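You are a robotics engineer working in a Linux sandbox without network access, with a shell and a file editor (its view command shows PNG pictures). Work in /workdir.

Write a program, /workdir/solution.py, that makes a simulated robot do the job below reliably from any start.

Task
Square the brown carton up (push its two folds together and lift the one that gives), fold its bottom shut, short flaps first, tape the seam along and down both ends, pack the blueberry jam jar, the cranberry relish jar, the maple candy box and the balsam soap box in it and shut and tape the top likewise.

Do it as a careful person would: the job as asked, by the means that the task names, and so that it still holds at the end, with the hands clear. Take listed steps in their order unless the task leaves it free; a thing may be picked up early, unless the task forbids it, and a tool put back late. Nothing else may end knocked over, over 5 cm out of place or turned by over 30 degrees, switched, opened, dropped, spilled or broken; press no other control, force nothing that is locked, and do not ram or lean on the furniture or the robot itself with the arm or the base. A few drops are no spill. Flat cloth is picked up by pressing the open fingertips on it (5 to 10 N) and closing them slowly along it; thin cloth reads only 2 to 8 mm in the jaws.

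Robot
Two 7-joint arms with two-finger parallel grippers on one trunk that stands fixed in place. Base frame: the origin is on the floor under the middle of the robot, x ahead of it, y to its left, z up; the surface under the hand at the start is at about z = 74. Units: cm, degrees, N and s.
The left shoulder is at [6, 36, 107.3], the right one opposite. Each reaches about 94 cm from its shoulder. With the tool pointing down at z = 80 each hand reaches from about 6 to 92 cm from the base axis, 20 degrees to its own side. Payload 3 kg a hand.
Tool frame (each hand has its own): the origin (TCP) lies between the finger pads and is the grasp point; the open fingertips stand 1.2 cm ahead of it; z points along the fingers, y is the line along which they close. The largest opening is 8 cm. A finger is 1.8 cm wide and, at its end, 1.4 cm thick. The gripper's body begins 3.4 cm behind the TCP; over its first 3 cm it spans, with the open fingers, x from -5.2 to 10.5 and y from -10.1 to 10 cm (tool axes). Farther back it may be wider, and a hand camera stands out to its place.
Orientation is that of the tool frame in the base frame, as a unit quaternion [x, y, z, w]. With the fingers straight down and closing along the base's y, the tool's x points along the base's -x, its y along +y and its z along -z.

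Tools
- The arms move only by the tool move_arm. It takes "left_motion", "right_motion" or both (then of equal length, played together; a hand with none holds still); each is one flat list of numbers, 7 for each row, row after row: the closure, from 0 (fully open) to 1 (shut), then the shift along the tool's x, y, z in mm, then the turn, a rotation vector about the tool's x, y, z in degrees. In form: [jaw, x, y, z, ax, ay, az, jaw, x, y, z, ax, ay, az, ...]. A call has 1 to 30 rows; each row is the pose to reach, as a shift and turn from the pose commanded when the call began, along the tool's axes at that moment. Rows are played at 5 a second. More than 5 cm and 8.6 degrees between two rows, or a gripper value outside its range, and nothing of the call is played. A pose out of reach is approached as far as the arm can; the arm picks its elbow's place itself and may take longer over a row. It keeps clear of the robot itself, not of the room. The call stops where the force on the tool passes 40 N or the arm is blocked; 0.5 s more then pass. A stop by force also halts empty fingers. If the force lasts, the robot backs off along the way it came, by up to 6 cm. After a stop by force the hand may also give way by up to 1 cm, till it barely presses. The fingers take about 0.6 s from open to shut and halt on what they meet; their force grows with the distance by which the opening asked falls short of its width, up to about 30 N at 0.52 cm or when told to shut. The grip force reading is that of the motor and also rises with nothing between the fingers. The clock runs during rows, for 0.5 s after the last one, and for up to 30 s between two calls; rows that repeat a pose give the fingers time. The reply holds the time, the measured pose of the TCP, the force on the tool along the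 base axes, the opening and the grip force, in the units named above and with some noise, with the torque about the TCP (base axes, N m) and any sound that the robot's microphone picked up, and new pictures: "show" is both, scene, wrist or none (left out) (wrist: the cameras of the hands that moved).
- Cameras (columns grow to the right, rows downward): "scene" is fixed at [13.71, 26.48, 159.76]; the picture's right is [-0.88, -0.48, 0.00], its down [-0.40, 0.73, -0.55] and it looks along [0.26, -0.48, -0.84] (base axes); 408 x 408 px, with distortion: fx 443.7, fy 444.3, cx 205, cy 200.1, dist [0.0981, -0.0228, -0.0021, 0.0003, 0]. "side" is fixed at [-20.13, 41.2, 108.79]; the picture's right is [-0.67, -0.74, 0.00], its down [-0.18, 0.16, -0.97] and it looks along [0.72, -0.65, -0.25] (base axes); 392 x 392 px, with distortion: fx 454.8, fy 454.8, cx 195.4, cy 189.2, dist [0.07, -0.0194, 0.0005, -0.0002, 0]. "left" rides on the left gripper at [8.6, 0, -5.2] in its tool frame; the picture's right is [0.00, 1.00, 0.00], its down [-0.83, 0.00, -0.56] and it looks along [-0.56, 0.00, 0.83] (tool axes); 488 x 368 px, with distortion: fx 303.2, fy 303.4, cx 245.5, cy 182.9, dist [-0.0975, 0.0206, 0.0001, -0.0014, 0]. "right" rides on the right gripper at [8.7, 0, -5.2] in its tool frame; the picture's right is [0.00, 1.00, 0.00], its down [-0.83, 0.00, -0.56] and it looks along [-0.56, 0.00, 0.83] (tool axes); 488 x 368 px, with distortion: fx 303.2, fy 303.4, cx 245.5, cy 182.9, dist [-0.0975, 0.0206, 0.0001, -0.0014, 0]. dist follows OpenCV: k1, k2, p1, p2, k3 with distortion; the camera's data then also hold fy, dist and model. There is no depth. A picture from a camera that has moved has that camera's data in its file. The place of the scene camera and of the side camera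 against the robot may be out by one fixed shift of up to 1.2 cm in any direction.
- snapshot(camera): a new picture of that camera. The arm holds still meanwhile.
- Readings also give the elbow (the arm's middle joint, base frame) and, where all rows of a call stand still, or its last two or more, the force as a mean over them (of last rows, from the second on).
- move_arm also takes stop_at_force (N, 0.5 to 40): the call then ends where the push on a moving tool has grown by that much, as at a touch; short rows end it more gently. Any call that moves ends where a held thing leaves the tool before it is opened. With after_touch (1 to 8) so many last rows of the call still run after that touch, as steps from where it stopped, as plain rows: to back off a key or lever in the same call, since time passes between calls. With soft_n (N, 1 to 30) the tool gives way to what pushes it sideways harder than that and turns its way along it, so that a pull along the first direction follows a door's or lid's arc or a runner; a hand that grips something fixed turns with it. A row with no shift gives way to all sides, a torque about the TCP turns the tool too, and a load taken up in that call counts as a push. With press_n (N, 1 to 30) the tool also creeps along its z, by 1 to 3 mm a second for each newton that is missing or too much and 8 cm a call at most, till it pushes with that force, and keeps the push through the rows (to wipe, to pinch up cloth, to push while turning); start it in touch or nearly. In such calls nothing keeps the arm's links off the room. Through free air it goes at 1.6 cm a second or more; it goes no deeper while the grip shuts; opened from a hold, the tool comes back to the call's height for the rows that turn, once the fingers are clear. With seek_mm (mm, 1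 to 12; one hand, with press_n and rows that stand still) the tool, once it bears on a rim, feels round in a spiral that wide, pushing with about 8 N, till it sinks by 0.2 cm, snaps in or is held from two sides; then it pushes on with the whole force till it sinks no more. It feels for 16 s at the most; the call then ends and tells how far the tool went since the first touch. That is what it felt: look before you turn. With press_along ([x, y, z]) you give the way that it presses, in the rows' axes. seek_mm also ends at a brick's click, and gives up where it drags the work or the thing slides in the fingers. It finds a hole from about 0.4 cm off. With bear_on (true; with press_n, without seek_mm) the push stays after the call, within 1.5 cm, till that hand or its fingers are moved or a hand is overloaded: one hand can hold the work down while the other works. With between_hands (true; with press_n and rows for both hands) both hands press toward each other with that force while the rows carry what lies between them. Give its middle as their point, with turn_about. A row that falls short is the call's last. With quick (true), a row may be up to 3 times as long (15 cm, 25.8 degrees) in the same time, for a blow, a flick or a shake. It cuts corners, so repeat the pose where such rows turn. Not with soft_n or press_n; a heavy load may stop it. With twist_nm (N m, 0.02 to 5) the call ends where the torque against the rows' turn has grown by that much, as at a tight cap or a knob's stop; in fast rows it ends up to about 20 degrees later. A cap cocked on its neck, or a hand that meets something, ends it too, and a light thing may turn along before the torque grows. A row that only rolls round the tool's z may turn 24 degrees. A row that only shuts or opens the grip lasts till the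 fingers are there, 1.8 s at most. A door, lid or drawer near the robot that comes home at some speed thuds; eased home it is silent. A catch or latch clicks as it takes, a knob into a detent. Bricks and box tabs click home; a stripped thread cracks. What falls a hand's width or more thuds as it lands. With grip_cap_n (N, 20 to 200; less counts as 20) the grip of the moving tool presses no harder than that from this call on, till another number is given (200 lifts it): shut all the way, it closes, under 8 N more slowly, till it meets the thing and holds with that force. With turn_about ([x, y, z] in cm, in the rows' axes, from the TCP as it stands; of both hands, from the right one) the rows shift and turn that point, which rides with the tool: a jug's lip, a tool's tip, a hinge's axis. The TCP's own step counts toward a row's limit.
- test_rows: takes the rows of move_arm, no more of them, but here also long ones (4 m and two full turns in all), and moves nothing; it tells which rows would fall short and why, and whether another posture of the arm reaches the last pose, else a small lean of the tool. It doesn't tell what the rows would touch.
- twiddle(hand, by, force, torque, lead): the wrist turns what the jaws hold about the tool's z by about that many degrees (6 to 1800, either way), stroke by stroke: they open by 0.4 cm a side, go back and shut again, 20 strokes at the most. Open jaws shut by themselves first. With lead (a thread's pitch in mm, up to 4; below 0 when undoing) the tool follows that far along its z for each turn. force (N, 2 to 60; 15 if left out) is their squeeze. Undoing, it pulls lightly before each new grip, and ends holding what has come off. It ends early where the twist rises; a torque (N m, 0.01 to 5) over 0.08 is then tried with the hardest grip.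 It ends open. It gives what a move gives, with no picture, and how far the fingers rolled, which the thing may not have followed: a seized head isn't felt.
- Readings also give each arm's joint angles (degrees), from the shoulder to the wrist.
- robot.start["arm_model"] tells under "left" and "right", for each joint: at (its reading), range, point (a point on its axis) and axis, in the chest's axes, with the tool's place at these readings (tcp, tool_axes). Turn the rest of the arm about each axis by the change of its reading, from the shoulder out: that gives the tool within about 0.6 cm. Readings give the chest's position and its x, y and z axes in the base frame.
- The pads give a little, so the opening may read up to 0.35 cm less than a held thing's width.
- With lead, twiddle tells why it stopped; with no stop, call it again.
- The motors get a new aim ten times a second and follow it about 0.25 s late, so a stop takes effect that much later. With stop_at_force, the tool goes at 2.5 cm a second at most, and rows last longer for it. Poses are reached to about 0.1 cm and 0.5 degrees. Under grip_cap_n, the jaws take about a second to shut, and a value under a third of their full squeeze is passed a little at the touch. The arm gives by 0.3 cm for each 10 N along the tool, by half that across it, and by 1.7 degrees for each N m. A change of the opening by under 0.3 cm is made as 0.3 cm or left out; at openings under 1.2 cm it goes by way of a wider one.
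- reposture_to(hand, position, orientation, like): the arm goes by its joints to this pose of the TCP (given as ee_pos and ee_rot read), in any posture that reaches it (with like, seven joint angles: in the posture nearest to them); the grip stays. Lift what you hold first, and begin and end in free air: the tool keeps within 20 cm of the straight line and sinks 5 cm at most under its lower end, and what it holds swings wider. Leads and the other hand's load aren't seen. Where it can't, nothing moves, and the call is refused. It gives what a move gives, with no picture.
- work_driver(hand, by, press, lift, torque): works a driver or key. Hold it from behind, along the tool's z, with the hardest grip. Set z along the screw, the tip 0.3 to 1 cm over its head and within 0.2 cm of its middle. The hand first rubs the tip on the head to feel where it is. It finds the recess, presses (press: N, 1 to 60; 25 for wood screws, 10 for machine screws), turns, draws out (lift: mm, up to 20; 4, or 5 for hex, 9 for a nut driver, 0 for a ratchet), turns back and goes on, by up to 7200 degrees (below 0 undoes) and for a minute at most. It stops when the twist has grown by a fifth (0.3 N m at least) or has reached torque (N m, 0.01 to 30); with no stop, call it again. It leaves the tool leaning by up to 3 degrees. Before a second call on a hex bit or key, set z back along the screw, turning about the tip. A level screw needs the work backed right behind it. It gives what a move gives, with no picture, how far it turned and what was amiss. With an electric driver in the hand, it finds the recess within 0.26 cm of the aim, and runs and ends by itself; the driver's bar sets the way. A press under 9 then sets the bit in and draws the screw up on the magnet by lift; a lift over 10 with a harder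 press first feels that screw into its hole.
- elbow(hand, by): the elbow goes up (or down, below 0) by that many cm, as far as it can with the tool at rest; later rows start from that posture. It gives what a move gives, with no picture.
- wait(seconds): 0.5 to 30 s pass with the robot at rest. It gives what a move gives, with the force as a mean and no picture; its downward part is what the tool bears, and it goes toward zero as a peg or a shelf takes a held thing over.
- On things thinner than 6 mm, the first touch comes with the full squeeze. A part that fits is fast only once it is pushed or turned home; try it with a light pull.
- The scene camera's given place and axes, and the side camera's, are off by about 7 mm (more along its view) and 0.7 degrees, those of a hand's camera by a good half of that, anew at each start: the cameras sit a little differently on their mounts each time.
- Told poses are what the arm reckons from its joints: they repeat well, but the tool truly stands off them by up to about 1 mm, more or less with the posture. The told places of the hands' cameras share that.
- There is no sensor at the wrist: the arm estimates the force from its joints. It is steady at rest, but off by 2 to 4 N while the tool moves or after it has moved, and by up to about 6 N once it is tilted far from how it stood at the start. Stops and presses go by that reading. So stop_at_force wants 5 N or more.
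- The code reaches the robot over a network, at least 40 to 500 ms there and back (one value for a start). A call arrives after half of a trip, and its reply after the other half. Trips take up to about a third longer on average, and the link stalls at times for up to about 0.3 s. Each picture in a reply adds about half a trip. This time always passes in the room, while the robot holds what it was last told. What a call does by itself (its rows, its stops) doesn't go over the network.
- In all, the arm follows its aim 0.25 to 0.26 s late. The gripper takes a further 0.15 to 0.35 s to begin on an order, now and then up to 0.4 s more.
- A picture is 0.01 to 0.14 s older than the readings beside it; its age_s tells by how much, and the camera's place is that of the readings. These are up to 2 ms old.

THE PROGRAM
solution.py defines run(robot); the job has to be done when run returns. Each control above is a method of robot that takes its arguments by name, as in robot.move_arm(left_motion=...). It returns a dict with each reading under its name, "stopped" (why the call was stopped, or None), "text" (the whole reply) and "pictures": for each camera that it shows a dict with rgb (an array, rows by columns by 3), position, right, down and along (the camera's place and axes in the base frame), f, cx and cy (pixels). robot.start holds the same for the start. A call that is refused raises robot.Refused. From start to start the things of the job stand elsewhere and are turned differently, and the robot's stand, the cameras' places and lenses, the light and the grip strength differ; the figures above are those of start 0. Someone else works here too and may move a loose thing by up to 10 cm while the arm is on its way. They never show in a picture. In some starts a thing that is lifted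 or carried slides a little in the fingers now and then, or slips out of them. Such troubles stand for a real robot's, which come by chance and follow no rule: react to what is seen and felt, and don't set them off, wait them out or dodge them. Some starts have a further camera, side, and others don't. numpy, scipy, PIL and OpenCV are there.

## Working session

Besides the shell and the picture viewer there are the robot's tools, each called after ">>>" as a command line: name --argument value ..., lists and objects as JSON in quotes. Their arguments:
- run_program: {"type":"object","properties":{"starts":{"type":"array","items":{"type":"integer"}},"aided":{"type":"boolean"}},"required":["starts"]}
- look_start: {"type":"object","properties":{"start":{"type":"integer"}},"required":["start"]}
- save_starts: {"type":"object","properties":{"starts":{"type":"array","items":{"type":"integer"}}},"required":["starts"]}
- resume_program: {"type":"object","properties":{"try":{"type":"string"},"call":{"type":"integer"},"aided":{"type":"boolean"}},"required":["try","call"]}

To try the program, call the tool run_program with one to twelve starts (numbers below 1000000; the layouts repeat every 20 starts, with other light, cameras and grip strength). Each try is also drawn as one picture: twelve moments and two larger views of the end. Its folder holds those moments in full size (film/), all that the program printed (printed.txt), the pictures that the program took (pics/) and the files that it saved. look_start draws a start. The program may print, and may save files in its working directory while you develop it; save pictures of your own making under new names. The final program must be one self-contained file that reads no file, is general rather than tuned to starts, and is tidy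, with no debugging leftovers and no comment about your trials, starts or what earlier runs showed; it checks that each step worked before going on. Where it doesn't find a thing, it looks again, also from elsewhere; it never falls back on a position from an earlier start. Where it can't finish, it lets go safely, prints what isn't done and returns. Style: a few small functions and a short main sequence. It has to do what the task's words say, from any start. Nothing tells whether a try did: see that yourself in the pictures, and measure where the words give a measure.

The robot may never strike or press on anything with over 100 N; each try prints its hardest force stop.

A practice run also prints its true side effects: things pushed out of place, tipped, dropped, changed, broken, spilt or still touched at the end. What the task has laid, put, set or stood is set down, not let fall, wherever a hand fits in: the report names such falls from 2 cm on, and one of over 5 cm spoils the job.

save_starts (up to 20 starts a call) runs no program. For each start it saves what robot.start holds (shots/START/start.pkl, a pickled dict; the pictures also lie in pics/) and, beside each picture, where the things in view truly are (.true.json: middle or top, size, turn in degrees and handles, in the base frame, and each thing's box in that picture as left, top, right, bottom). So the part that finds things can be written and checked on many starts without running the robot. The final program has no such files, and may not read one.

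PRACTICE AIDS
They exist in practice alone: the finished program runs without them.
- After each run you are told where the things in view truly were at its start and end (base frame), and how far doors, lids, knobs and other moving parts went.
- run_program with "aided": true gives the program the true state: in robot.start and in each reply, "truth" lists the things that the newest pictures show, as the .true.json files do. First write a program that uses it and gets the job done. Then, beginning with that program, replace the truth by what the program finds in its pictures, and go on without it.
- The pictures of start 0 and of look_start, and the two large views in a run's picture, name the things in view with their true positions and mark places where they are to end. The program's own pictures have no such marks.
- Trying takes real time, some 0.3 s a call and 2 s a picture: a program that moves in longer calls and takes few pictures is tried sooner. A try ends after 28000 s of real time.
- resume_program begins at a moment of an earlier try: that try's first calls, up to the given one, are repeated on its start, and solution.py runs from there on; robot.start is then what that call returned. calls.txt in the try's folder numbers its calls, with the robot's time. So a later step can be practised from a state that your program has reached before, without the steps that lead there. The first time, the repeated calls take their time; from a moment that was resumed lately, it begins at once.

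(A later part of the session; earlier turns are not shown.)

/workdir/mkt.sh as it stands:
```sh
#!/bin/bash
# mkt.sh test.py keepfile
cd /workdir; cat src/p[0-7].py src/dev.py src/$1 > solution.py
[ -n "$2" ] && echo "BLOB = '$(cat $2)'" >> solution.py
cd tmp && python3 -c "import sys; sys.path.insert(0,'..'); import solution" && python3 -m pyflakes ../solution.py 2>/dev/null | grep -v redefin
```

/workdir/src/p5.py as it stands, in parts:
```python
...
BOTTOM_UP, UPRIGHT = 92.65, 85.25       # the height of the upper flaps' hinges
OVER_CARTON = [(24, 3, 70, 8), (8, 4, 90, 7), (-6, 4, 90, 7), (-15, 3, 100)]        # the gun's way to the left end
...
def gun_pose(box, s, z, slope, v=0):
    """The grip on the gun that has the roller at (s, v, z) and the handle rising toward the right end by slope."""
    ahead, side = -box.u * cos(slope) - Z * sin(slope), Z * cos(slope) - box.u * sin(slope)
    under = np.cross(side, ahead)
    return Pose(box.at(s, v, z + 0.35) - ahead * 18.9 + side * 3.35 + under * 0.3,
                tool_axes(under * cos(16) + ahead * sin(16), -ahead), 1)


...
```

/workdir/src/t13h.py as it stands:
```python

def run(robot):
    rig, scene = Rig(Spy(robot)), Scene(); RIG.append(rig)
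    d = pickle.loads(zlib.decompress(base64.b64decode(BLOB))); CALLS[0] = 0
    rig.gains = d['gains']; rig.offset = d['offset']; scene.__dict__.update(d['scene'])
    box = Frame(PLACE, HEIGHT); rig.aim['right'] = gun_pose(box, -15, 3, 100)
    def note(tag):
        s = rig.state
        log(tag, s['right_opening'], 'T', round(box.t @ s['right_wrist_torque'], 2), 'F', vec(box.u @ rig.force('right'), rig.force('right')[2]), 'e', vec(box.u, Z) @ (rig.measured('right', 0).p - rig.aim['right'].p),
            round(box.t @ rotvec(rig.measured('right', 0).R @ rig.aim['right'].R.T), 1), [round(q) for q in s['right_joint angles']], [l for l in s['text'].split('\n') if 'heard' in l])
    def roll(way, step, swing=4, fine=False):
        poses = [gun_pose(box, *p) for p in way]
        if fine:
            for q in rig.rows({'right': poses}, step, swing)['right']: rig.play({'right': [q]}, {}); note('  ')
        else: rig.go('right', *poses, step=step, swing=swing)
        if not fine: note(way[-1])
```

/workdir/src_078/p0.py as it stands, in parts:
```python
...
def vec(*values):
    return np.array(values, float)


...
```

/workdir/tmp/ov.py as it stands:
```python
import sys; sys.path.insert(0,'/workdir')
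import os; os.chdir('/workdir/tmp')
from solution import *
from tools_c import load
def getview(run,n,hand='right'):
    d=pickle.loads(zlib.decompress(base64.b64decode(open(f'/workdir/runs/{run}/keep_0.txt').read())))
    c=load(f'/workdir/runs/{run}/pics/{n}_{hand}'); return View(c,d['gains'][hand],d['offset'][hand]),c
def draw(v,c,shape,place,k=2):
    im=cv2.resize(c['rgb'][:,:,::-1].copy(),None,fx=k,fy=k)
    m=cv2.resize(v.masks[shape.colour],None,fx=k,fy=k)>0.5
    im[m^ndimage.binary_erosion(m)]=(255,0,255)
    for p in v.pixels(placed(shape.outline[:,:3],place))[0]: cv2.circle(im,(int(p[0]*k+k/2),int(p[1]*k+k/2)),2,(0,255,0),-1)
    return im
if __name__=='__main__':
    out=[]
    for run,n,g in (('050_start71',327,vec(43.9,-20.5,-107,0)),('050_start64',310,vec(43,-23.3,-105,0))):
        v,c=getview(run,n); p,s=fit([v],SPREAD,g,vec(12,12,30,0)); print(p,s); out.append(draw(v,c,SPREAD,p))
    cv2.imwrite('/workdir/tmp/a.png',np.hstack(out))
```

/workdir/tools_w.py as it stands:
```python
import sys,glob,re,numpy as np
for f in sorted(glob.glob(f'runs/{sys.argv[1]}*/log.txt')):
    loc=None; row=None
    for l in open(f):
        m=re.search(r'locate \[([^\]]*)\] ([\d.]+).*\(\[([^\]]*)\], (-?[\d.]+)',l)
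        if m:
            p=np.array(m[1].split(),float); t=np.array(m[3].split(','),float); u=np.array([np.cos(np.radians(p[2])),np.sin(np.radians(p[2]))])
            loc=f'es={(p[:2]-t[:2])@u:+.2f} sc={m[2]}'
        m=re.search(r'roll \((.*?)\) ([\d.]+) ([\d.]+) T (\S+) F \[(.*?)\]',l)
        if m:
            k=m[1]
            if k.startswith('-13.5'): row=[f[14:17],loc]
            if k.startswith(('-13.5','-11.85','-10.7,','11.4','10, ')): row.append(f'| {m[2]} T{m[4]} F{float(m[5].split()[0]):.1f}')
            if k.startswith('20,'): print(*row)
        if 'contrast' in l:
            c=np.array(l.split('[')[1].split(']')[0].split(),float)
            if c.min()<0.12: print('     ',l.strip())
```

```bash
cd /workdir; tail -12 runs/083_start315/calls.txt | cut -c1-150
cp src/t13h.py src/t15.py; cat >> src/t15.py <<'E'
    rig.aim['right'] = gun_pose(box, 11.4, -0.8, 32)
    roll([(10.6, -0.6, 28), (10, -0.4, 25), (10, -4.5, 25)], 0.3, fine=True)
    rig.robot.snapshot(camera='right'); 
    roll([(15, -4.5, 25), (20, -4, 35)], 0.8, fine=True)
    roll(OVER_CARTON[:1], 2.5)
    rig.robot.snapshot(camera='right')
PLACE, HEIGHT = vec(41.02, -23.25, -112.41, 0), UPRIGHT
E
./mkt.sh t15.py runs/081_start315/keep_7.txt; cat tmp/h2.py; ls runs/081_start315/pics | tail -30
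```

```text
336 814.9 s move_arm
337 816.2 s move_arm
338 817.3 s move_arm
339 818.4 s move_arm
340 819.5 s move_arm
341 823.0 s move_arm
342 824.2 s move_arm
343 825.3 s move_arm
344 827.8 s move_arm
345 829.9 s move_arm
346 831.9 s move_arm
347 834.4 s move_arm
from ov import *
import glob
run='/workdir/runs/075_start226/pics/'
g=white_balance(load(sorted(glob.glob(run+'00[1-9]_right.json'))[0][:-5]))
out=[]
for top,n,z in ((182,187,BOTTOM_UP),(237,241,BOTTOM_UP),(291,295,BOTTOM_UP),(486,490,UPRIGHT),(538,542,UPRIGHT),(538,544,UPRIGHT)):
    v=View(load(run+f'{top}_right'),g,np.zeros(3)); p,s=fit([v],outline(z+.35),vec(46,-29,-115,0),vec(12,12,30,0)); box=Frame(p,z)
    c=load(run+f'{n}_right'); v=View(c,g,np.zeros(3)); end=1 if n==544 else -1
    pts=np.array([[box.at(11.35*end,vv,zz) for vv in (-4.5,-.8,.8,4.5)] for zz in (-1.2,-1.9,-2.6,-3.3,-4,-5,-6)])
    sat=v.sample(v.sat,pts); print(n,p,sat[:,1:3].min(1)-sat[:,::3].mean(1))
    m=v.pixels(box.at(11.35*end,0,-2)).astype(int); k=4
    im=cv2.resize(c['rgb'][:,:,::-1].copy(),None,fx=k,fy=k,interpolation=cv2.INTER_CUBIC)
    for q in v.pixels(pts).reshape(-1,2): cv2.circle(im,(int(q[0]*k+k/2),int(q[1]*k+k/2)),1,(0,255,0),-1)
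    out.append(im[(m[1]-40)*k:(m[1]+40)*k,(m[0]-55)*k:(m[0]+55)*k])
cv2.imwrite('/workdir/tmp/a.png',np.vstack([np.hstack(out[:3]),np.hstack(out[3:])]))
494_right.json
494_right.png
496_right.json
496_right.png
498_right.json
498_right.png
500_right.json
500_right.png
502_right.json
502_right.png
512_right.json
512_right.png
515_right.json
515_right.png
517_right.json
517_right.png
522_right.json
522_right.png
525_right.json
525_right.png
548_right.json
548_right.png
550_right.json
550_right.png
552_right.json
552_right.png
554_right.json
554_right.png
556_right.json
556_right.png
```

>>> resume_program --try "083_start315" --call 341

```text
start 315: the program ran to its end; ended at 857 s after 36 calls; force stops 0; side effects: gift carton back top is still touched; gift gun is still touched; picture: runs/084_start315/film.png
truly, at the start (base frame, cm): blueberry jam jar middle [56.4, 11.4, 76.8], turned -106.0 degrees; brown carton inside top [43.6, -16.7, 81.8], turned -69.0 degrees; cranberry relish jar middle [52.5, 21.4, 76.8], turned 79.0 degrees; maple candy box middle [42.3, 9.9, 75.5], turned -136.0 degrees; balsam soap box middle [40.4, 23.8, 75.5], turned 1.0 degrees; brown carton left wall middle [47.0, -11.6, 74.8], turned to 2.0 degrees (shut 90.0, open 0.0); brown carton back wall middle [53.6, -28.9, 75.1], turned to 178.0 degrees (shut 90.0, open 0.0); brown carton left bottom flap middle [38.6, -14.8, 74.8], turned to 0.0 degrees (shut 90.0, open 0.0); brown carton front bottom flap middle [39.5, -18.3, 74.2], turned to 0.0 degrees (shut 90.0, open 0.0); brown carton back bottom flap middle [44.9, -32.3, 75.1], turned to 0.0 degrees (shut 90.0, open 0.0); brown carton left top flap middle [55.4, -8.4, 74.8], turned to 0.0 degrees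 (shut 90.0, open 0.0); brown carton front top flap middle [57.0, -11.5, 74.2], turned to 0.0 degrees (shut 90.0, open 0.0); brown carton back top flap middle [62.4, -25.5, 75.1], turned to 0.0 degrees (shut 90.0, open 0.0); brown carton right wall middle [54.9, -32.2, 74.4], turned to 2.0 degrees (shut 90.0, open 0.0); brown carton right bottom flap middle [46.5, -35.4, 74.4], turned to -0.0 degrees (shut 90.0, open 0.0); brown carton right top flap middle [63.3, -29.0, 74.4], turned to -0.0 degrees (shut 90.0, open 0.0)
truly, at the end (base frame, cm): brown carton middle [48.4, -27.0, 79.7], turned -113.0 degrees; cranberry relish jar middle [44.6, -25.0, 77.1], turned -8.0 degrees; brown carton back top flap middle [38.0, -21.9, 85.3], turned to 90.4 degrees (shut 90.0, open 0.0); red tape gun middle [39.2, -49.0, 103.4], turned 63.0 degrees; brown carton back wall middle [34.5, -20.4, 79.7], turned to 87.8 degrees (shut 90.0, open 0.0); brown carton right top flap middle [38.7, -30.6, 84.7], turned to 93.9 degrees (shut 90.0, open 0.0); brown carton front top flap middle [44.9, -25.5, 85.3], turned to 90.3 degrees (shut 90.0, open 0.0); brown carton right wall middle [37.1, -34.0, 79.7], turned to 92.2 degrees (shut 90.0, open 0.0); brown carton left wall middle [45.8, -13.4, 79.7], turned to 92.2 degrees (shut 90.0, open 0.0); brown carton front bottom flap middle [44.9, -25.5, 74.2], turned to 90.0 degrees (shut 90.0, open 0.0)
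truly, parts that move: brown carton left wall turns from 90 (shut) to 0 (open) degrees: 2 at the start, 2 to 92.2 on the way, 92.2 at the end; brown carton back wall turns from 90 (shut) to 0 (open) degrees: 178 at the start, 87.8 to 178 on the way, 87.8 at the end; brown carton left bottom flap turns from 90 (shut) to 0 (open) degrees: 0 at the start, 0 to 0 on the way, 0 at the end; brown carton front bottom flap turns from 90 (shut) to 0 (open) degrees: 0 at the start, 0 to 90 on the way, 90 at the end; brown carton back bottom flap turns from 90 (shut) to 0 (open) degrees: 0 at the start, 0 to 0 on the way, 0 at the end; brown carton left top flap turns from 90 (shut) to 0 (open) degrees: 0 at the start, 0 to 92 on the way, 92 at the end; brown carton front top flap turns from 90 (shut) to 0 (open) degrees: 0 at the start, 0 to 90.4 on the way, 90.3 at the end; brown carton back top flap turns from 90 (shut) to 0 (open) degrees: 0 at the start, 0 to 90.4 on the way, 90.4 at the end
```

```bash
cd /workdir; grep -v "^  !" runs/084_start315/log.txt | cut -c1-170 | sed 's/\[-5[0-9], .*, -[0-9]*\] \[/[/'; ls runs/084_start315/pics runs/084_start315/film
```

```text
   2.34 T -1.25 F [ 5.34 -3.3 ] e [0.18 0.08] -1.3 []
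   2.37 T -1.37 F [ 5.04 -3.9 ] e [0.24 0.09] -1.4 ['heard: rip']
   2.42 T -1.26 F [ 5.92 -3.9 ] e [0.22 0.03] -1.2 []
   2.44 T -1.57 F [ 5.89 -2.1 ] e [0.23 0.07] -1.6 []
   2.5 T -1.55 F [ 6.04 -1.7 ] e [0.26 0.11] -1.5 []
   2.52 T -1.63 F [ 6.4 -2.1] e [0.31 0.08] -1.5 []
   2.52 T -1.49 F [ 6.77 -2.2 ] e [0.21 0.12] -1.5 []
   2.52 T -1.41 F [ 6.09 -2.7 ] e [0.26 0.05] -1.4 []
   2.52 T -1.46 F [ 5.59 -3.1 ] e [0.23 0.08] -1.4 []
   2.52 T -1.43 F [ 6.27 -2.3 ] e [0.26 0.08] -1.4 ['heard: rip']
   2.52 T -1.52 F [ 5.59 -1.8 ] e [0.25 0.12] -1.4 []
   2.52 T -1.44 F [ 6.45 -1.7 ] e [0.27 0.1 ] -1.4 []
   2.52 T -1.58 F [ 7.16 -1.9 ] e [0.26 0.09] -1.2 []
   2.52 T -1.44 F [ 6.82 -2.5 ] e [0.27 0.1 ] -1.4 []
   2.52 T -1.54 F [ 6.25 -1.7 ] e [0.26 0.05] -1.3 []
   2.52 T -1.44 F [ 5.54 -2.8 ] e [0.26 0.02] -1.4 ['heard: snap, rip']
   2.52 T -1.54 F [ 6.26 -1.7 ] e [0.23 0.07] -1.4 []
   2.52 T -1.56 F [ 6.92 -1.6 ] e [0.26 0.09] -1.4 []
   2.52 T -1.47 F [ 6.62 -2.6 ] e [0.24 0.03] -1.4 []
   2.52 T -1.42 F [ 5.79 -2.9 ] e [0.24 0.04] -1.4 []
   2.55 T -0.79 F [-1.29 -2.9 ] e [ 0.01 -0.01] 0.1 []
   2.55 T -0.77 F [-1.21 -3.2 ] e [ 0.1  -0.02] 0.1 []
   2.55 T -0.65 F [-1.24 -2.9 ] e [0.07 0.06] -0.0 []
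   2.55 T -0.71 F [-0.63 -3.3 ] e [0.08 0.05] 0.1 []
   2.55 T -0.67 F [-0.12 -3.2 ] e [0.05 0.01] 0.1 []
   2.55 T -0.64 F [-0.39 -4.  ] e [ 0.04 -0.02] 0.1 []
   2.55 T -0.68 F [-1.03 -4.1 ] e [0.02 0.06] 0.1 []
   2.55 T -0.62 F [ 0.89 -5.3 ] e [ 0.06 -0.03] 0.4 []
   2.55 T -0.7 F [ 0.57 -4.4 ] e [0.04 0.02] 0.2 []
   2.55 T -0.65 F [ 0.44 -3.1 ] e [ 0.04 -0.05] 0.5 []
   2.55 T -0.62 F [ 0.59 -4.2 ] e [ 0.1  -0.02] 0.4 []
   2.55 T -0.65 F [ 0.37 -4.5 ] e [0.09 0.01] 0.4 ['heard: snap']
   2.55 T -0.72 F [ 1.2 -3.7] e [ 0.02 -0.03] 0.4 []
(24, 3, 70, 8) 2.34 T -0.62 F [-0.08 -4.4 ] e [0.13 0.02] 0.3 [-45, 17, 20, 107, 0, 132, -15] []
runs/084_start315/film:
00_779s.png
01_779s.png
02_779s.png
03_823s.png
04_823s.png
05_823s.png
06_823s.png
07_823s.png
08_823s.png
09_857s.png
10_857s.png
11_857s.png

runs/084_start315/pics:
416_right.json
416_right.png
431_right.json
431_right.png
```

View /workdir/runs/084_start315/film.png

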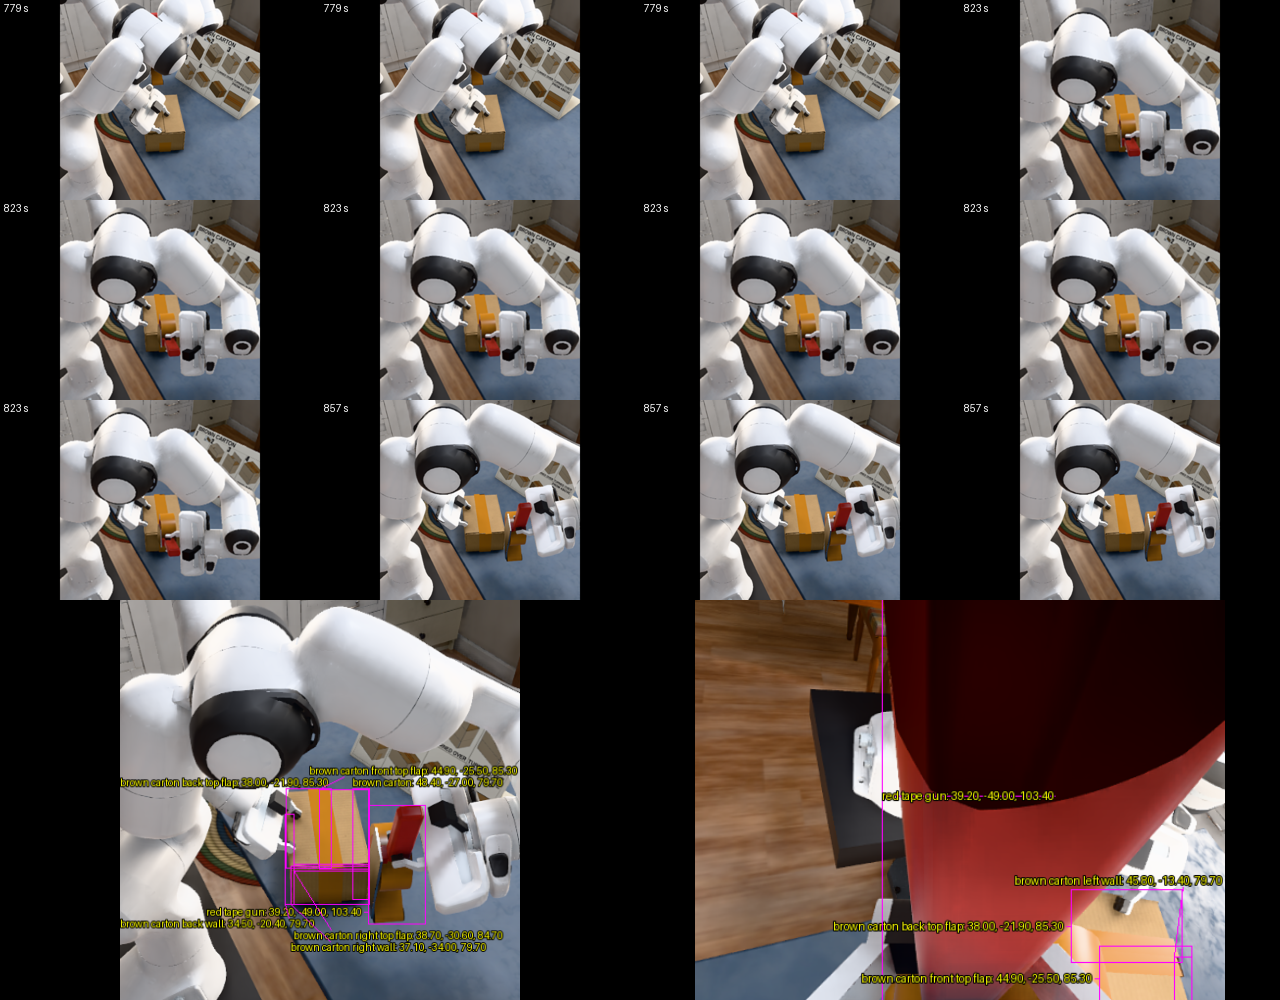

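```bash
cd /workdir; for f in runs/081*/log.txt; do echo $f $(grep -m1 "roll (-15" $f | cut -c1-50); done; python3 tools_w.py 081 | head -40; cat runs/082_start120/log.txt | grep -v "^  !" | cut -c1-150 | head -24; grep -c took runs/063_start120/log.txt; grep "took\|contrast\|KEEP" runs/063_start120/log.txt | cut -c1-150
```

```text
runs/081_start120/log.txt roll (-15, 3, 100) 2.21 21.0 T 0.02 F [ 3.55 -
runs/081_start226/log.txt roll (-15, 3, 100) 2.18 21.0 T -0.03 F [ 2.25
runs/081_start304/log.txt roll (-15, 3, 100) 2.18 40.4 T -0.12 F [ 3.54
runs/081_start312/log.txt roll (-15, 3, 100) 2.2 42.7 T 0.06 F [-0.61 -5
runs/081_start313/log.txt roll (-15, 3, 100) 2.21 27.9 T 0.33 F [ 7.39 -
runs/081_start314/log.txt roll (-15, 3, 100) 2.21 39.5 T 0.16 F [ 0.45 -
runs/081_start315/log.txt roll (-15, 3, 100) 2.21 27.6 T -0.4 F [ 0.29 -
runs/081_start319/log.txt roll (-15, 3, 100) 2.19 31.3 T -0.3 F [ 1.82 -
120 es=-0.37 sc=0.64 | 2.21 T0.17 F3.9 | 2.21 T0.57 F-2.3 | 2.34 T0.53 F-3.5 | 2.34 T-0.39 F1.2 | 2.52 T-0.97 F3.9
      contrast [ 0.36  0.17  0.01 -0.  ]
120 es=-0.29 sc=0.64 | 2.21 T0.02 F2.3 | 2.21 T0.43 F-3.0 | 2.34 T0.35 F-2.5 | 2.34 T-0.37 F0.9 | 2.55 T-0.97 F5.3
      contrast [ 0.36  0.16  0.   -0.01]
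120 es=-0.30 sc=0.66 | 2.21 T0.06 F1.0 | 2.21 T0.31 F-3.0 | 2.31 T0.52 F-1.9 | 2.34 T-0.35 F0.8 | 2.55 T-0.91 F6.4
      contrast [ 0.36  0.21  0.01 -0.01]
120 es=-0.24 sc=0.65 | 2.21 T0.05 F2.7 | 2.21 T0.63 F-0.8 | 2.34 T0.49 F-2.3 | 2.34 T-0.5 F2.1 | 2.55 T-0.93 F5.8
      contrast [ 0.36  0.15  0.   -0.  ]
226 es=+0.09 sc=0.59 | 2.18 T0.08 F0.9 | 2.22 T0.55 F-3.4 | 2.3 T0.52 F-2.6 | 2.3 T-0.44 F0.9 | 2.5 T-0.76 F4.3
      contrast [ 0.42  0.31  0.05 -0.01]
226 es=-0.09 sc=0.64 | 2.18 T0.05 F1.1 | 2.22 T0.55 F-2.6 | 2.3 T0.43 F-2.0 | 2.3 T-0.4 F1.3 | 2.54 T-0.68 F5.1
      contrast [0.45 0.28 0.02 0.  ]
226 es=-0.21 sc=0.65 | 2.18 T-0.11 F-0.2 | 2.22 T0.59 F-2.9 | 2.3 T0.46 F-3.9 | 2.34 T-0.32 F0.9 | 2.54 T-0.84 F5.3
226 es=+0.15 sc=0.56 | 2.18 T0.06 F0.5 | 2.26 T0.63 F-3.8 | 2.38 T0.56 F-3.2 | 2.3 T-0.25 F0.4 | 2.5 T-0.63 F4.3
304 es=-0.05 sc=0.6 | 2.18 T-0.11 F1.6 | 2.18 T0.82 F-4.0 | 2.26 T0.97 F-4.2 | 2.26 T-0.89 F5.9 | 2.26 T-1.18 F9.0
304 es=-0.18 sc=0.59 | 2.18 T-0.09 F3.7 | 2.18 T0.77 F-4.4 | 2.3 T1.22 F-4.4 | 2.22 T-0.85 F4.3 | 2.38 T-1.58 F12.3
304 es=-0.24 sc=0.59 | 2.18 T-0.15 F4.3 | 2.22 T0.77 F-5.4 | 2.26 T1.15 F-5.1 | 2.26 T-0.92 F3.4 | 2.42 T-1.43 F11.1
312 es=-0.39 sc=0.65 | 2.2 T0.06 F-0.8 | 2.2 T0.62 F-5.4 | 2.23 T0.96 F-9.7 | 2.25 T-0.76 F0.5 | 2.25 T-0.95 F5.7
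312 es=-0.39 sc=0.69 | 2.2 T-0.05 F-1.9 | 2.2 T0.29 F-3.7 | 2.25 T1.06 F-8.1 | 2.27 T-1.04 F0.8 | 2.43 T-1.46 F7.0
312 es=-0.40 sc=0.66 | 2.2 T-0.09 F-1.9 | 2.2 T0.57 F-5.2 | 2.25 T1.03 F-7.8 | 2.25 T-0.76 F1.1 | 2.42 T-1.41 F9.2
312 es=-0.42 sc=0.68 | 2.2 T-0.2 F0.6 | 2.2 T0.68 F-6.8 | 2.28 T0.88 F-7.8 | 2.25 T-1.03 F0.3 | 2.44 T-1.47 F7.2
312 es=-0.38 sc=0.66 | 2.2 T-0.19 F-0.1 | 2.2 T0.69 F-6.6 | 2.25 T0.95 F-7.5 | 2.25 T-1.03 F1.9 | 2.43 T-1.62 F7.2
313 es=+0.18 sc=0.59 | 2.21 T0.37 F5.7 | 2.21 T1.0 F0.5 | 2.34 T1.08 F0.1 | 2.24 T-0.43 F7.1 | 2.44 T-0.92 F12.2
313 es=+0.07 sc=0.61 | 2.21 T0.44 F6.2 | 2.24 T1.12 F0.0 | 2.34 T1.13 F-0.3 | 2.24 T-0.29 F6.0 | 2.41 T-0.77 F11.7
313 es=-0.19 sc=0.63 | 2.21 T0.0 F4.8 | 2.21 T0.66 F-0.1 | 2.31 T1.14 F-1.0 | 2.28 T-0.48 F7.3 | 2.48 T-0.97 F10.3
313 es=-0.08 sc=0.6 | 2.21 T0.1 F5.4 | 2.21 T0.8 F-0.8 | 2.31 T0.95 F1.4 | 2.28 T-0.36 F4.8 | 2.48 T-0.97 F11.6
313 es=-0.16 sc=0.6 | 2.21 T0.1 F5.3 | 2.21 T0.71 F1.8 | 2.31 T0.83 F0.9 | 2.28 T-0.41 F6.2 | 2.48 T-0.93 F11.6
314 es=-0.43 sc=0.65 | 2.21 T0.07 F-0.7 | 2.21 T0.4 F-4.5 | 2.23 T1.13 F-6.7 | 2.3 T-0.84 F1.7 | 2.3 T-0.89 F5.2
314 es=-0.34 sc=0.66 | 2.21 T-0.08 F-0.9 | 2.21 T0.48 F-5.5 | 2.26 T1.11 F-9.0 | 2.28 T-0.84 F0.9 | 2.42 T-1.29 F6.6
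314 es=-0.27 sc=0.64 | 2.21 T0.06 F-0.7 | 2.21 T0.48 F-7.3 | 2.28 T1.05 F-8.1 | 2.28 T-0.57 F-0.5 | 2.42 T-1.37 F6.6
314 es=-0.27 sc=0.66 | 2.21 T0.13 F-0.9 | 2.21 T1.03 F-8.4 | 2.28 T1.15 F-7.5 | 2.28 T-0.66 F-0.5 | 2.42 T-1.21 F5.8
314 es=-0.32 sc=0.64 | 2.21 T0.16 F-1.8 | 2.21 T0.52 F-4.9 | 2.28 T0.93 F-8.5 | 2.26 T-0.62 F-0.8 | 2.4 T-1.23 F5.6
315 es=-0.05 sc=0.57 | 2.21 T-0.21 F-1.2 | 2.24 T0.46 F-7.0 | 2.31 T0.45 F-7.4 | 2.26 T-0.95 F2.6 | 2.39 T-1.43 F6.0
315 es=-0.40 sc=0.57 | 2.21 T-0.26 F-1.4 | 2.21 T0.18 F-5.5 | 2.29 T0.66 F-7.0 | 2.31 T-0.78 F0.5 | 2.5 T-1.42 F6.0
315 es=-0.28 sc=0.63 | 2.21 T-0.19 F0.7 | 2.21 T0.41 F-6.2 | 2.31 T0.54 F-5.5 | 2.29 T-0.92 F1.9 | 2.5 T-1.42 F5.8
315 es=-0.24 sc=0.61 | 2.21 T-0.36 F-1.3 | 2.21 T0.3 F-4.7 | 2.29 T0.68 F-6.0 | 2.29 T-0.77 F1.7 | 2.47 T-1.42 F6.6
315 es=-0.31 sc=0.6 | 2.21 T-0.33 F-0.7 | 2.21 T0.47 F-5.0 | 2.31 T0.57 F-5.7 | 2.29 T-0.95 F1.2 | 2.47 T-1.29 F6.0
319 es=-0.03 sc=0.54 | 2.19 T-0.12 F0.3 | 2.23 T0.64 F-6.7 | 2.33 T0.59 F-5.6 | 2.24 T-0.64 F0.6 | 2.41 T-1.37 F7.4
319 es=+0.29 sc=0.52 | 2.19 T-0.32 F0.8 | 2.23 T0.5 F-6.7 | 2.35 T0.73 F-5.0 | 2.23 T-0.62 F-0.6 | 2.36 T-1.28 F5.9
(115, -14.5, 1.4) 2.21 T 0.59 F [-1.75 -2.2 ] e [-0.04 -0.18] 1.0 [1, 45, 31, 78, 29, 120, 72] []
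       2.26 T 0.55 F [-2.83 -2.9 ] e [-0.06 -0.21] 0.9 [0, 42, 31, 80, 30, 120, 71] []
(115, -13.5, 0.4) 2.21 T 0.5 F [-1.63 -3.2 ] e [-0.07 -0.25] 0.8 [1, 45, 30, 78, 29, 120, 72] []
       2.26 T 0.38 F [-2.81 -4.  ] e [-0.07 -0.21] 0.9 [0, 42, 30, 79, 30, 121, 71] []
(115, -15, 3.2) 2.21 T 0.46 F [-2.84 -2.9 ] e [ 0.01 -0.26] 0.8 [1, 45, 31, 78, 29, 120, 72] []
       2.26 T 0.56 F [-1.53 -2.5 ] e [-0.06 -0.22] 0.5 [0, 42, 31, 79, 29, 121, 72] []
(125, -13.5, 0.4) 2.24 T 0.54 F [-1.73 -2.9 ] e [-0.09 -0.24] 0.7 [6, 52, 29, 69, 28, 123, 84] ['heard: rip']
       2.29 T 0.55 F [-3.33 -2.6 ] e [-0.06 -0.26] 0.7 [5, 50, 30, 70, 29, 123, 83] []
(125, -14.5, 1.4) 2.24 T 0.58 F [-1.73 -1.8 ] e [-0.08 -0.22] 0.8 [5, 52, 30, 69, 28, 122, 84] ['heard: rip']
       2.29 T 0.54 F [-2.35 -4.8 ] e [-0.05 -0.2 ] 0.6 [4, 50, 30, 71, 28, 123, 83] []
(100, -14.5, 1.4) 2.21 T 0.62 F [-1.42 -2.3 ] e [-0.06 -0.22] 0.9 [-9, 36, 35, 90, 29, 117, 55] []
       2.26 T 0.44 F [-0.33 -3.1 ] e [-0.06 -0.22] 0.9 [-10, 34, 35, 91, 30, 118, 54] []
(115, -14.5, 0.9) 2.24 T 0.64 F [-3.34 -2.9 ] e [-0.06 -0.17] 0.8 [0, 45, 33, 78, 28, 120, 73] []
       2.29 T 0.64 F [-1.98 -2.4 ] e [-0.08 -0.24] 0.7 [-2, 43, 33, 79, 28, 120, 72] []
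(115, -14.5, 1.4) 2.24 T 0.56 F [-3.98 -3.  ] e [-0.04 -0.22] 0.9 [-1, 45, 33, 79, 28, 119, 73] []
       2.29 T 0.45 F [-2.14 -4.6 ] e [-0.04 -0.17] 0.8 [-2, 43, 33, 79, 28, 120, 72] []
(100, -15, 3.2) 2.21 T 0.45 F [-1.34 -2.2 ] e [-0.04 -0.17] 0.8 [-10, 36, 36, 90, 28, 117, 56] []
       2.26 T 0.31 F [ 1.68 -5.  ] e [-0.08 -0.19] 0.4 [-11, 34, 36, 90, 29, 118, 55] []
10
#17 KEEP 0 t=28
#26 took cranberry relish jar [ 48.56   9.56 441.96] ([48.5, 9.6, 78.8], 71.0, 0) o 4.99
#39 took balsam soap box [  35.44    9.38 -166.77] ([35.4, 9.5, 77.5], -167.0, 0) o 4.78
#52 took maple candy box [  40.15    0.34 -176.56] ([40.1, 0.5, 77.4], -177.0, 0) o 4.89
#65 took blueberry jam jar [ 52.28  -3.24 -13.16] ([52.2, -3.2, 78.8], -174.0, 0) o 4.99
#99 KEEP 1 t=221
#112 KEEP 2 t=253
#122 KEEP 3 t=275
#154 took tape gun [ 44.7  -59.36  10.22] ([44.5, -59.5, 78.7], 10.0, 2) o 2.21
    contrast [0.41 0.41 0.4  0.4  0.4  0.38 0.38 0.38 0.4  0.38 0.35]
    contrast [-0.  0.  0.  0.]
#205 took tape gun [ 45.22 -59.41  10.3 ] ([45.2, -59.7, 78.7], 10.0, 2) o 2.21
    contrast [0.41 0.41 0.4  0.39 0.39 0.39 0.37 0.38 0.38 0.39 0.36]
    contrast [0.37 0.18 0.   0.02]
#256 took tape gun [ 45.85 -59.45  10.39] ([45.5, -59.5, 78.6], 10.0, 3) o 2.21
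    contrast [0.4  0.4  0.4  0.4  0.4  0.38 0.39 0.38 0.39 0.38 0.35]
    contrast [0.36 0.34 0.33 0.32]
    contrast [0.33 0.33 0.33 0.32]
#290 KEEP 4 t=720
#310 KEEP 5 t=772
#325 KEEP 6 t=814
#334 took blueberry jam jar [  59.95   17.01 -143.25] ([59.9, 17.0, 78.7], -174.0, 0) o 5.02
#354 took cranberry relish jar [ 49.97  13.07 319.5 ] ([49.9, 13.1, 78.8], 71.0, 0) o 4.99
#375 took maple candy box [  61.97    5.98 -176.47] ([61.9, 6.0, 77.5], -177.0, 0) o 4.89
```

```bash
cd /workdir; cat tmp/cl5.py; head -50 tmp/cl.py 2>/dev/null; ls tmp/cl*; cat kin.py | head -60
```

```text
from cl import *
for place,z in (((42.4,-24.9,-107),92.65),((41.5,-23.5,-112),85.25),((46,-30.5,-114),92.65),((46.3,-24.5,-117),85.25),((42.4,-24,-100),92.65),((42.4,-24,-100),85.25)):
    box=S.Frame(S.vec(*place,0),z); out=[]
    for hold in ((6,-0.3,-25),(8,-0.3,-25),(6,-0.3,-15)):
        ql,e1=ik('left',S.hold_pose(box,0,*hold),[35,44,28,98,-120,22,113]); o=[]
        for p in ((-13.5,-5.1,115),(-13.5,-5.1,125),(-13.5,-5.1,132),(-13.3,-4,123),(-13.3,-4,126)):
            q,e=ik('right',S.gun_pose(box,*p),[1,45,31,78,29,120,72]); g=gap(ql,q); o.append('%.1f'%g[0])
        print(place,z,hold,*o,g[1:],ql.round(0)[[4,6]],q.round(0)[[1,3,5,6]])
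import sys; sys.path.insert(0,'/workdir'); import os; os.chdir('/workdir/tmp')
import solution as S
os.chdir('/workdir')
from bk import BA, np
HAND=np.array([[0,-7.5,-6.5,3.2],[0,-2.5,-6.5,3.2],[0,2.5,-6.5,3.2],[0,7.5,-6.5,3.2],[9,0,-6,2.5],[-3.5,0,-5,2],[0,0,-12,4.8],[0,0,-17,4.8],[0,0,-23,4.8]])
def sph(h,q):
    p,R,A,P=BA[h].fk(np.array([q],float)); P=P[0]; out=[];n=[]
    for a,b,k,rr,nm in((1,2,6,6.5,'up'),(2,3,1,6.5,'elb'),(3,4,6,5.8,'fore')):
        for t in np.arange(1,k+1)/k: out.append([*(P[a]*(1-t)+P[b]*t),rr]); n.append(f'{nm}{t:.1f}')
    for i,x in enumerate(HAND): out.append([*(p[0]+R[0]@x[:3]),x[3]]); n.append(f'h{i}')
    return np.array(out),n
def gap(ql,qr):
    a,na=sph('left',ql); b,nb=sph('right',qr); d=np.linalg.norm(a[:,None,:3]-b[None,:,:3],axis=-1)-a[:,3,None]-b[None,:,3]
    i,j=np.unravel_index(d.argmin(),d.shape); return round(d.min(),1),na[i],nb[j]
def leaf(qr,c,yaw):
    b,nb=sph('right',qr); u=S.heading(yaw); t=S.heading(yaw+90)
    G=np.array([S.vec(*c,74)+u*s+t*(-9.65+19.3*k)+S.Z*26.5*k for s in np.arange(-21,21.1,1) for k in np.linspace(0,1,34)])
    d=np.linalg.norm(b[:,None,:3]-G,axis=-1).min(1)-b[:,3]; return round(d.min(),1),nb[d.argmin()]
def ik(h,pose,q0,keep=None):
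    q,e,P=BA[h].ik(pose.p,pose.R,np.array([q0],float),25,0.0); return q[0],e[0]
if __name__=='__main__':
    print('69',gap([12,26,45,120,-123,22,117],[25,69,20,33,42,131,89]))
    print('101',gap([39,44,24,96,-118,21,112],[16,67,10,42,41,130,74]))
    print(BA['right'].fk(np.array([[16,67,10,42,41,130,74.]]))[3][0].round(1))
    def test(x,y,yaw,z=85.25,hold=(6,-0.3,-25),dz=-5.1,lf=((74,-33.3),-82)):
        box=S.Frame(S.vec(x,y,yaw,0),z)
        ql,el=ik('left',S.hold_pose(box,0,*hold),[35,44,28,98,-120,22,113]); qr,er=ik('right',S.gun_pose(box,-15,dz,115),[24,50,-4,62,43,129,66])
        return gap(ql,qr),leaf(qr,*lf),leaf(qr,(72.4,-17.2),-97),qr.round(),ql.round(),round(el+er,1)
    for a in ((46.9,-24.5,-111),(42.8,-24.3,-115),(42.5,-24.3,-112),(44,-24.3,-112),(42,-24.3,-108),(41.5,-24.3,-110),(42,-28,-110),(48,-24,-102),(48,-30,-102),(48,-34,-95),(48,-34,-105),(48,-38,-100)): print(a,*test(*a))
    print('bottom'); 
    for a in ((42.7,-14,-105),(42.5,-25,-107),(44,-25,-107),(48,-30,-100)): print(a,*test(*a,z=92.65))
tmp/cl.py
tmp/cl2.py
tmp/cl3.py
tmp/cl4.py
tmp/cl5.py
import numpy as np, pickle
from scipy.spatial.transform import Rotation as Rot
exec(open('/workdir/lib0.py').read())
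def skew(a): return np.array([[0,-a[2],a[1]],[a[2],0,-a[0]],[-a[1],a[0],0]])
class Arm:
    def __init__(s,start,h):
        m=start['arm_model'][h]; s.h=h
        s.at=np.array(m['at']); s.ax=np.array([unit(a) for a in m['axis']]); s.pt=np.array(m['point'])+np.array(start['chest position'])
        s.rng=np.array(m['range']); s.tcp=np.array(m['tcp'])+np.array(start['chest position']); s.T=np.array(m['tool_axes']).T
        s.K=[skew(a) for a in s.ax]; s.K2=[k@k for k in s.K]
    def fk(s,q):
        R=np.eye(3); p=np.zeros(3); A=np.zeros((7,3)); P=np.zeros((7,3)); d=np.radians(q-s.at); sn=np.sin(d); cs=1-np.cos(d)
        for i in range(7):
            A[i]=R@s.ax[i]; P[i]=R@s.pt[i]+p
            R=R@(np.eye(3)+sn[i]*s.K[i]+cs[i]*s.K2[i]); p=P[i]-R@s.pt[i]
        return R@s.tcp+p,R@s.T,A,P
    def ik(s,p,R,q,n=60,mid=0.0):
        q=np.array(q,float); c=s.rng.mean(1); w=(s.rng[:,1]-s.rng[:,0])/2
        for it in range(n):
            p0,R0,A,P=s.fk(q); M=R@R0.T
            e=np.r_[p-p0,20*Rot.from_matrix(M).as_rotvec()]
            ok=np.linalg.norm(e)<0.05
            if ok and (not mid or it>n//2): break
            J=np.vstack([np.cross(A,p0-P).T,20*A.T]); Ji=J.T@np.linalg.inv(J@J.T+0.5*np.eye(6))
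            dq=Ji@e
            if mid and it<=n//2:
                x=(q-c)/w; g=-mid*x**7*3; dq+=g-np.linalg.pinv(J)@(J@g)
            m=np.abs(dq).max(); dq*=min(1,0.3/max(m,1e-9))
            q=np.clip(q+np.degrees(dq),s.rng[:,0],s.rng[:,1])
        return q,np.linalg.norm(e)
    def margin(s,q): return np.minimum(q-s.rng[:,0],s.rng[:,1]-q).min()
    def sols(s,p,R,n=30,seed=0):
        rg=np.random.default_rng(seed); out=[]
        for i in range(n):
            q0=s.rng[:,0]+(0.1+0.8*rg.random(7))*(s.rng[:,1]-s.rng[:,0]); q0[0]*=0.5;q0[2]*=0.6
            q,e=s.ik(p,R,q0,60,0.3)
            if e<0.1 and not any(np.abs(q-o).max()<25 for o in out): out.append(q)
        return sorted(out,key=lambda q:-s.margin(q))
    def track(s,path,q,mid=0.0):
        Q=[]
        for p,R in path:
            q,e=s.ik(p,R,q,12,mid)
            if e>0.3: return Q,False
            Q.append(q)
        return Q,True
S=pickle.load(open('/workdir/shots/14/start.pkl','rb')); AR={h:Arm(S,h) for h in('left','right')}
```

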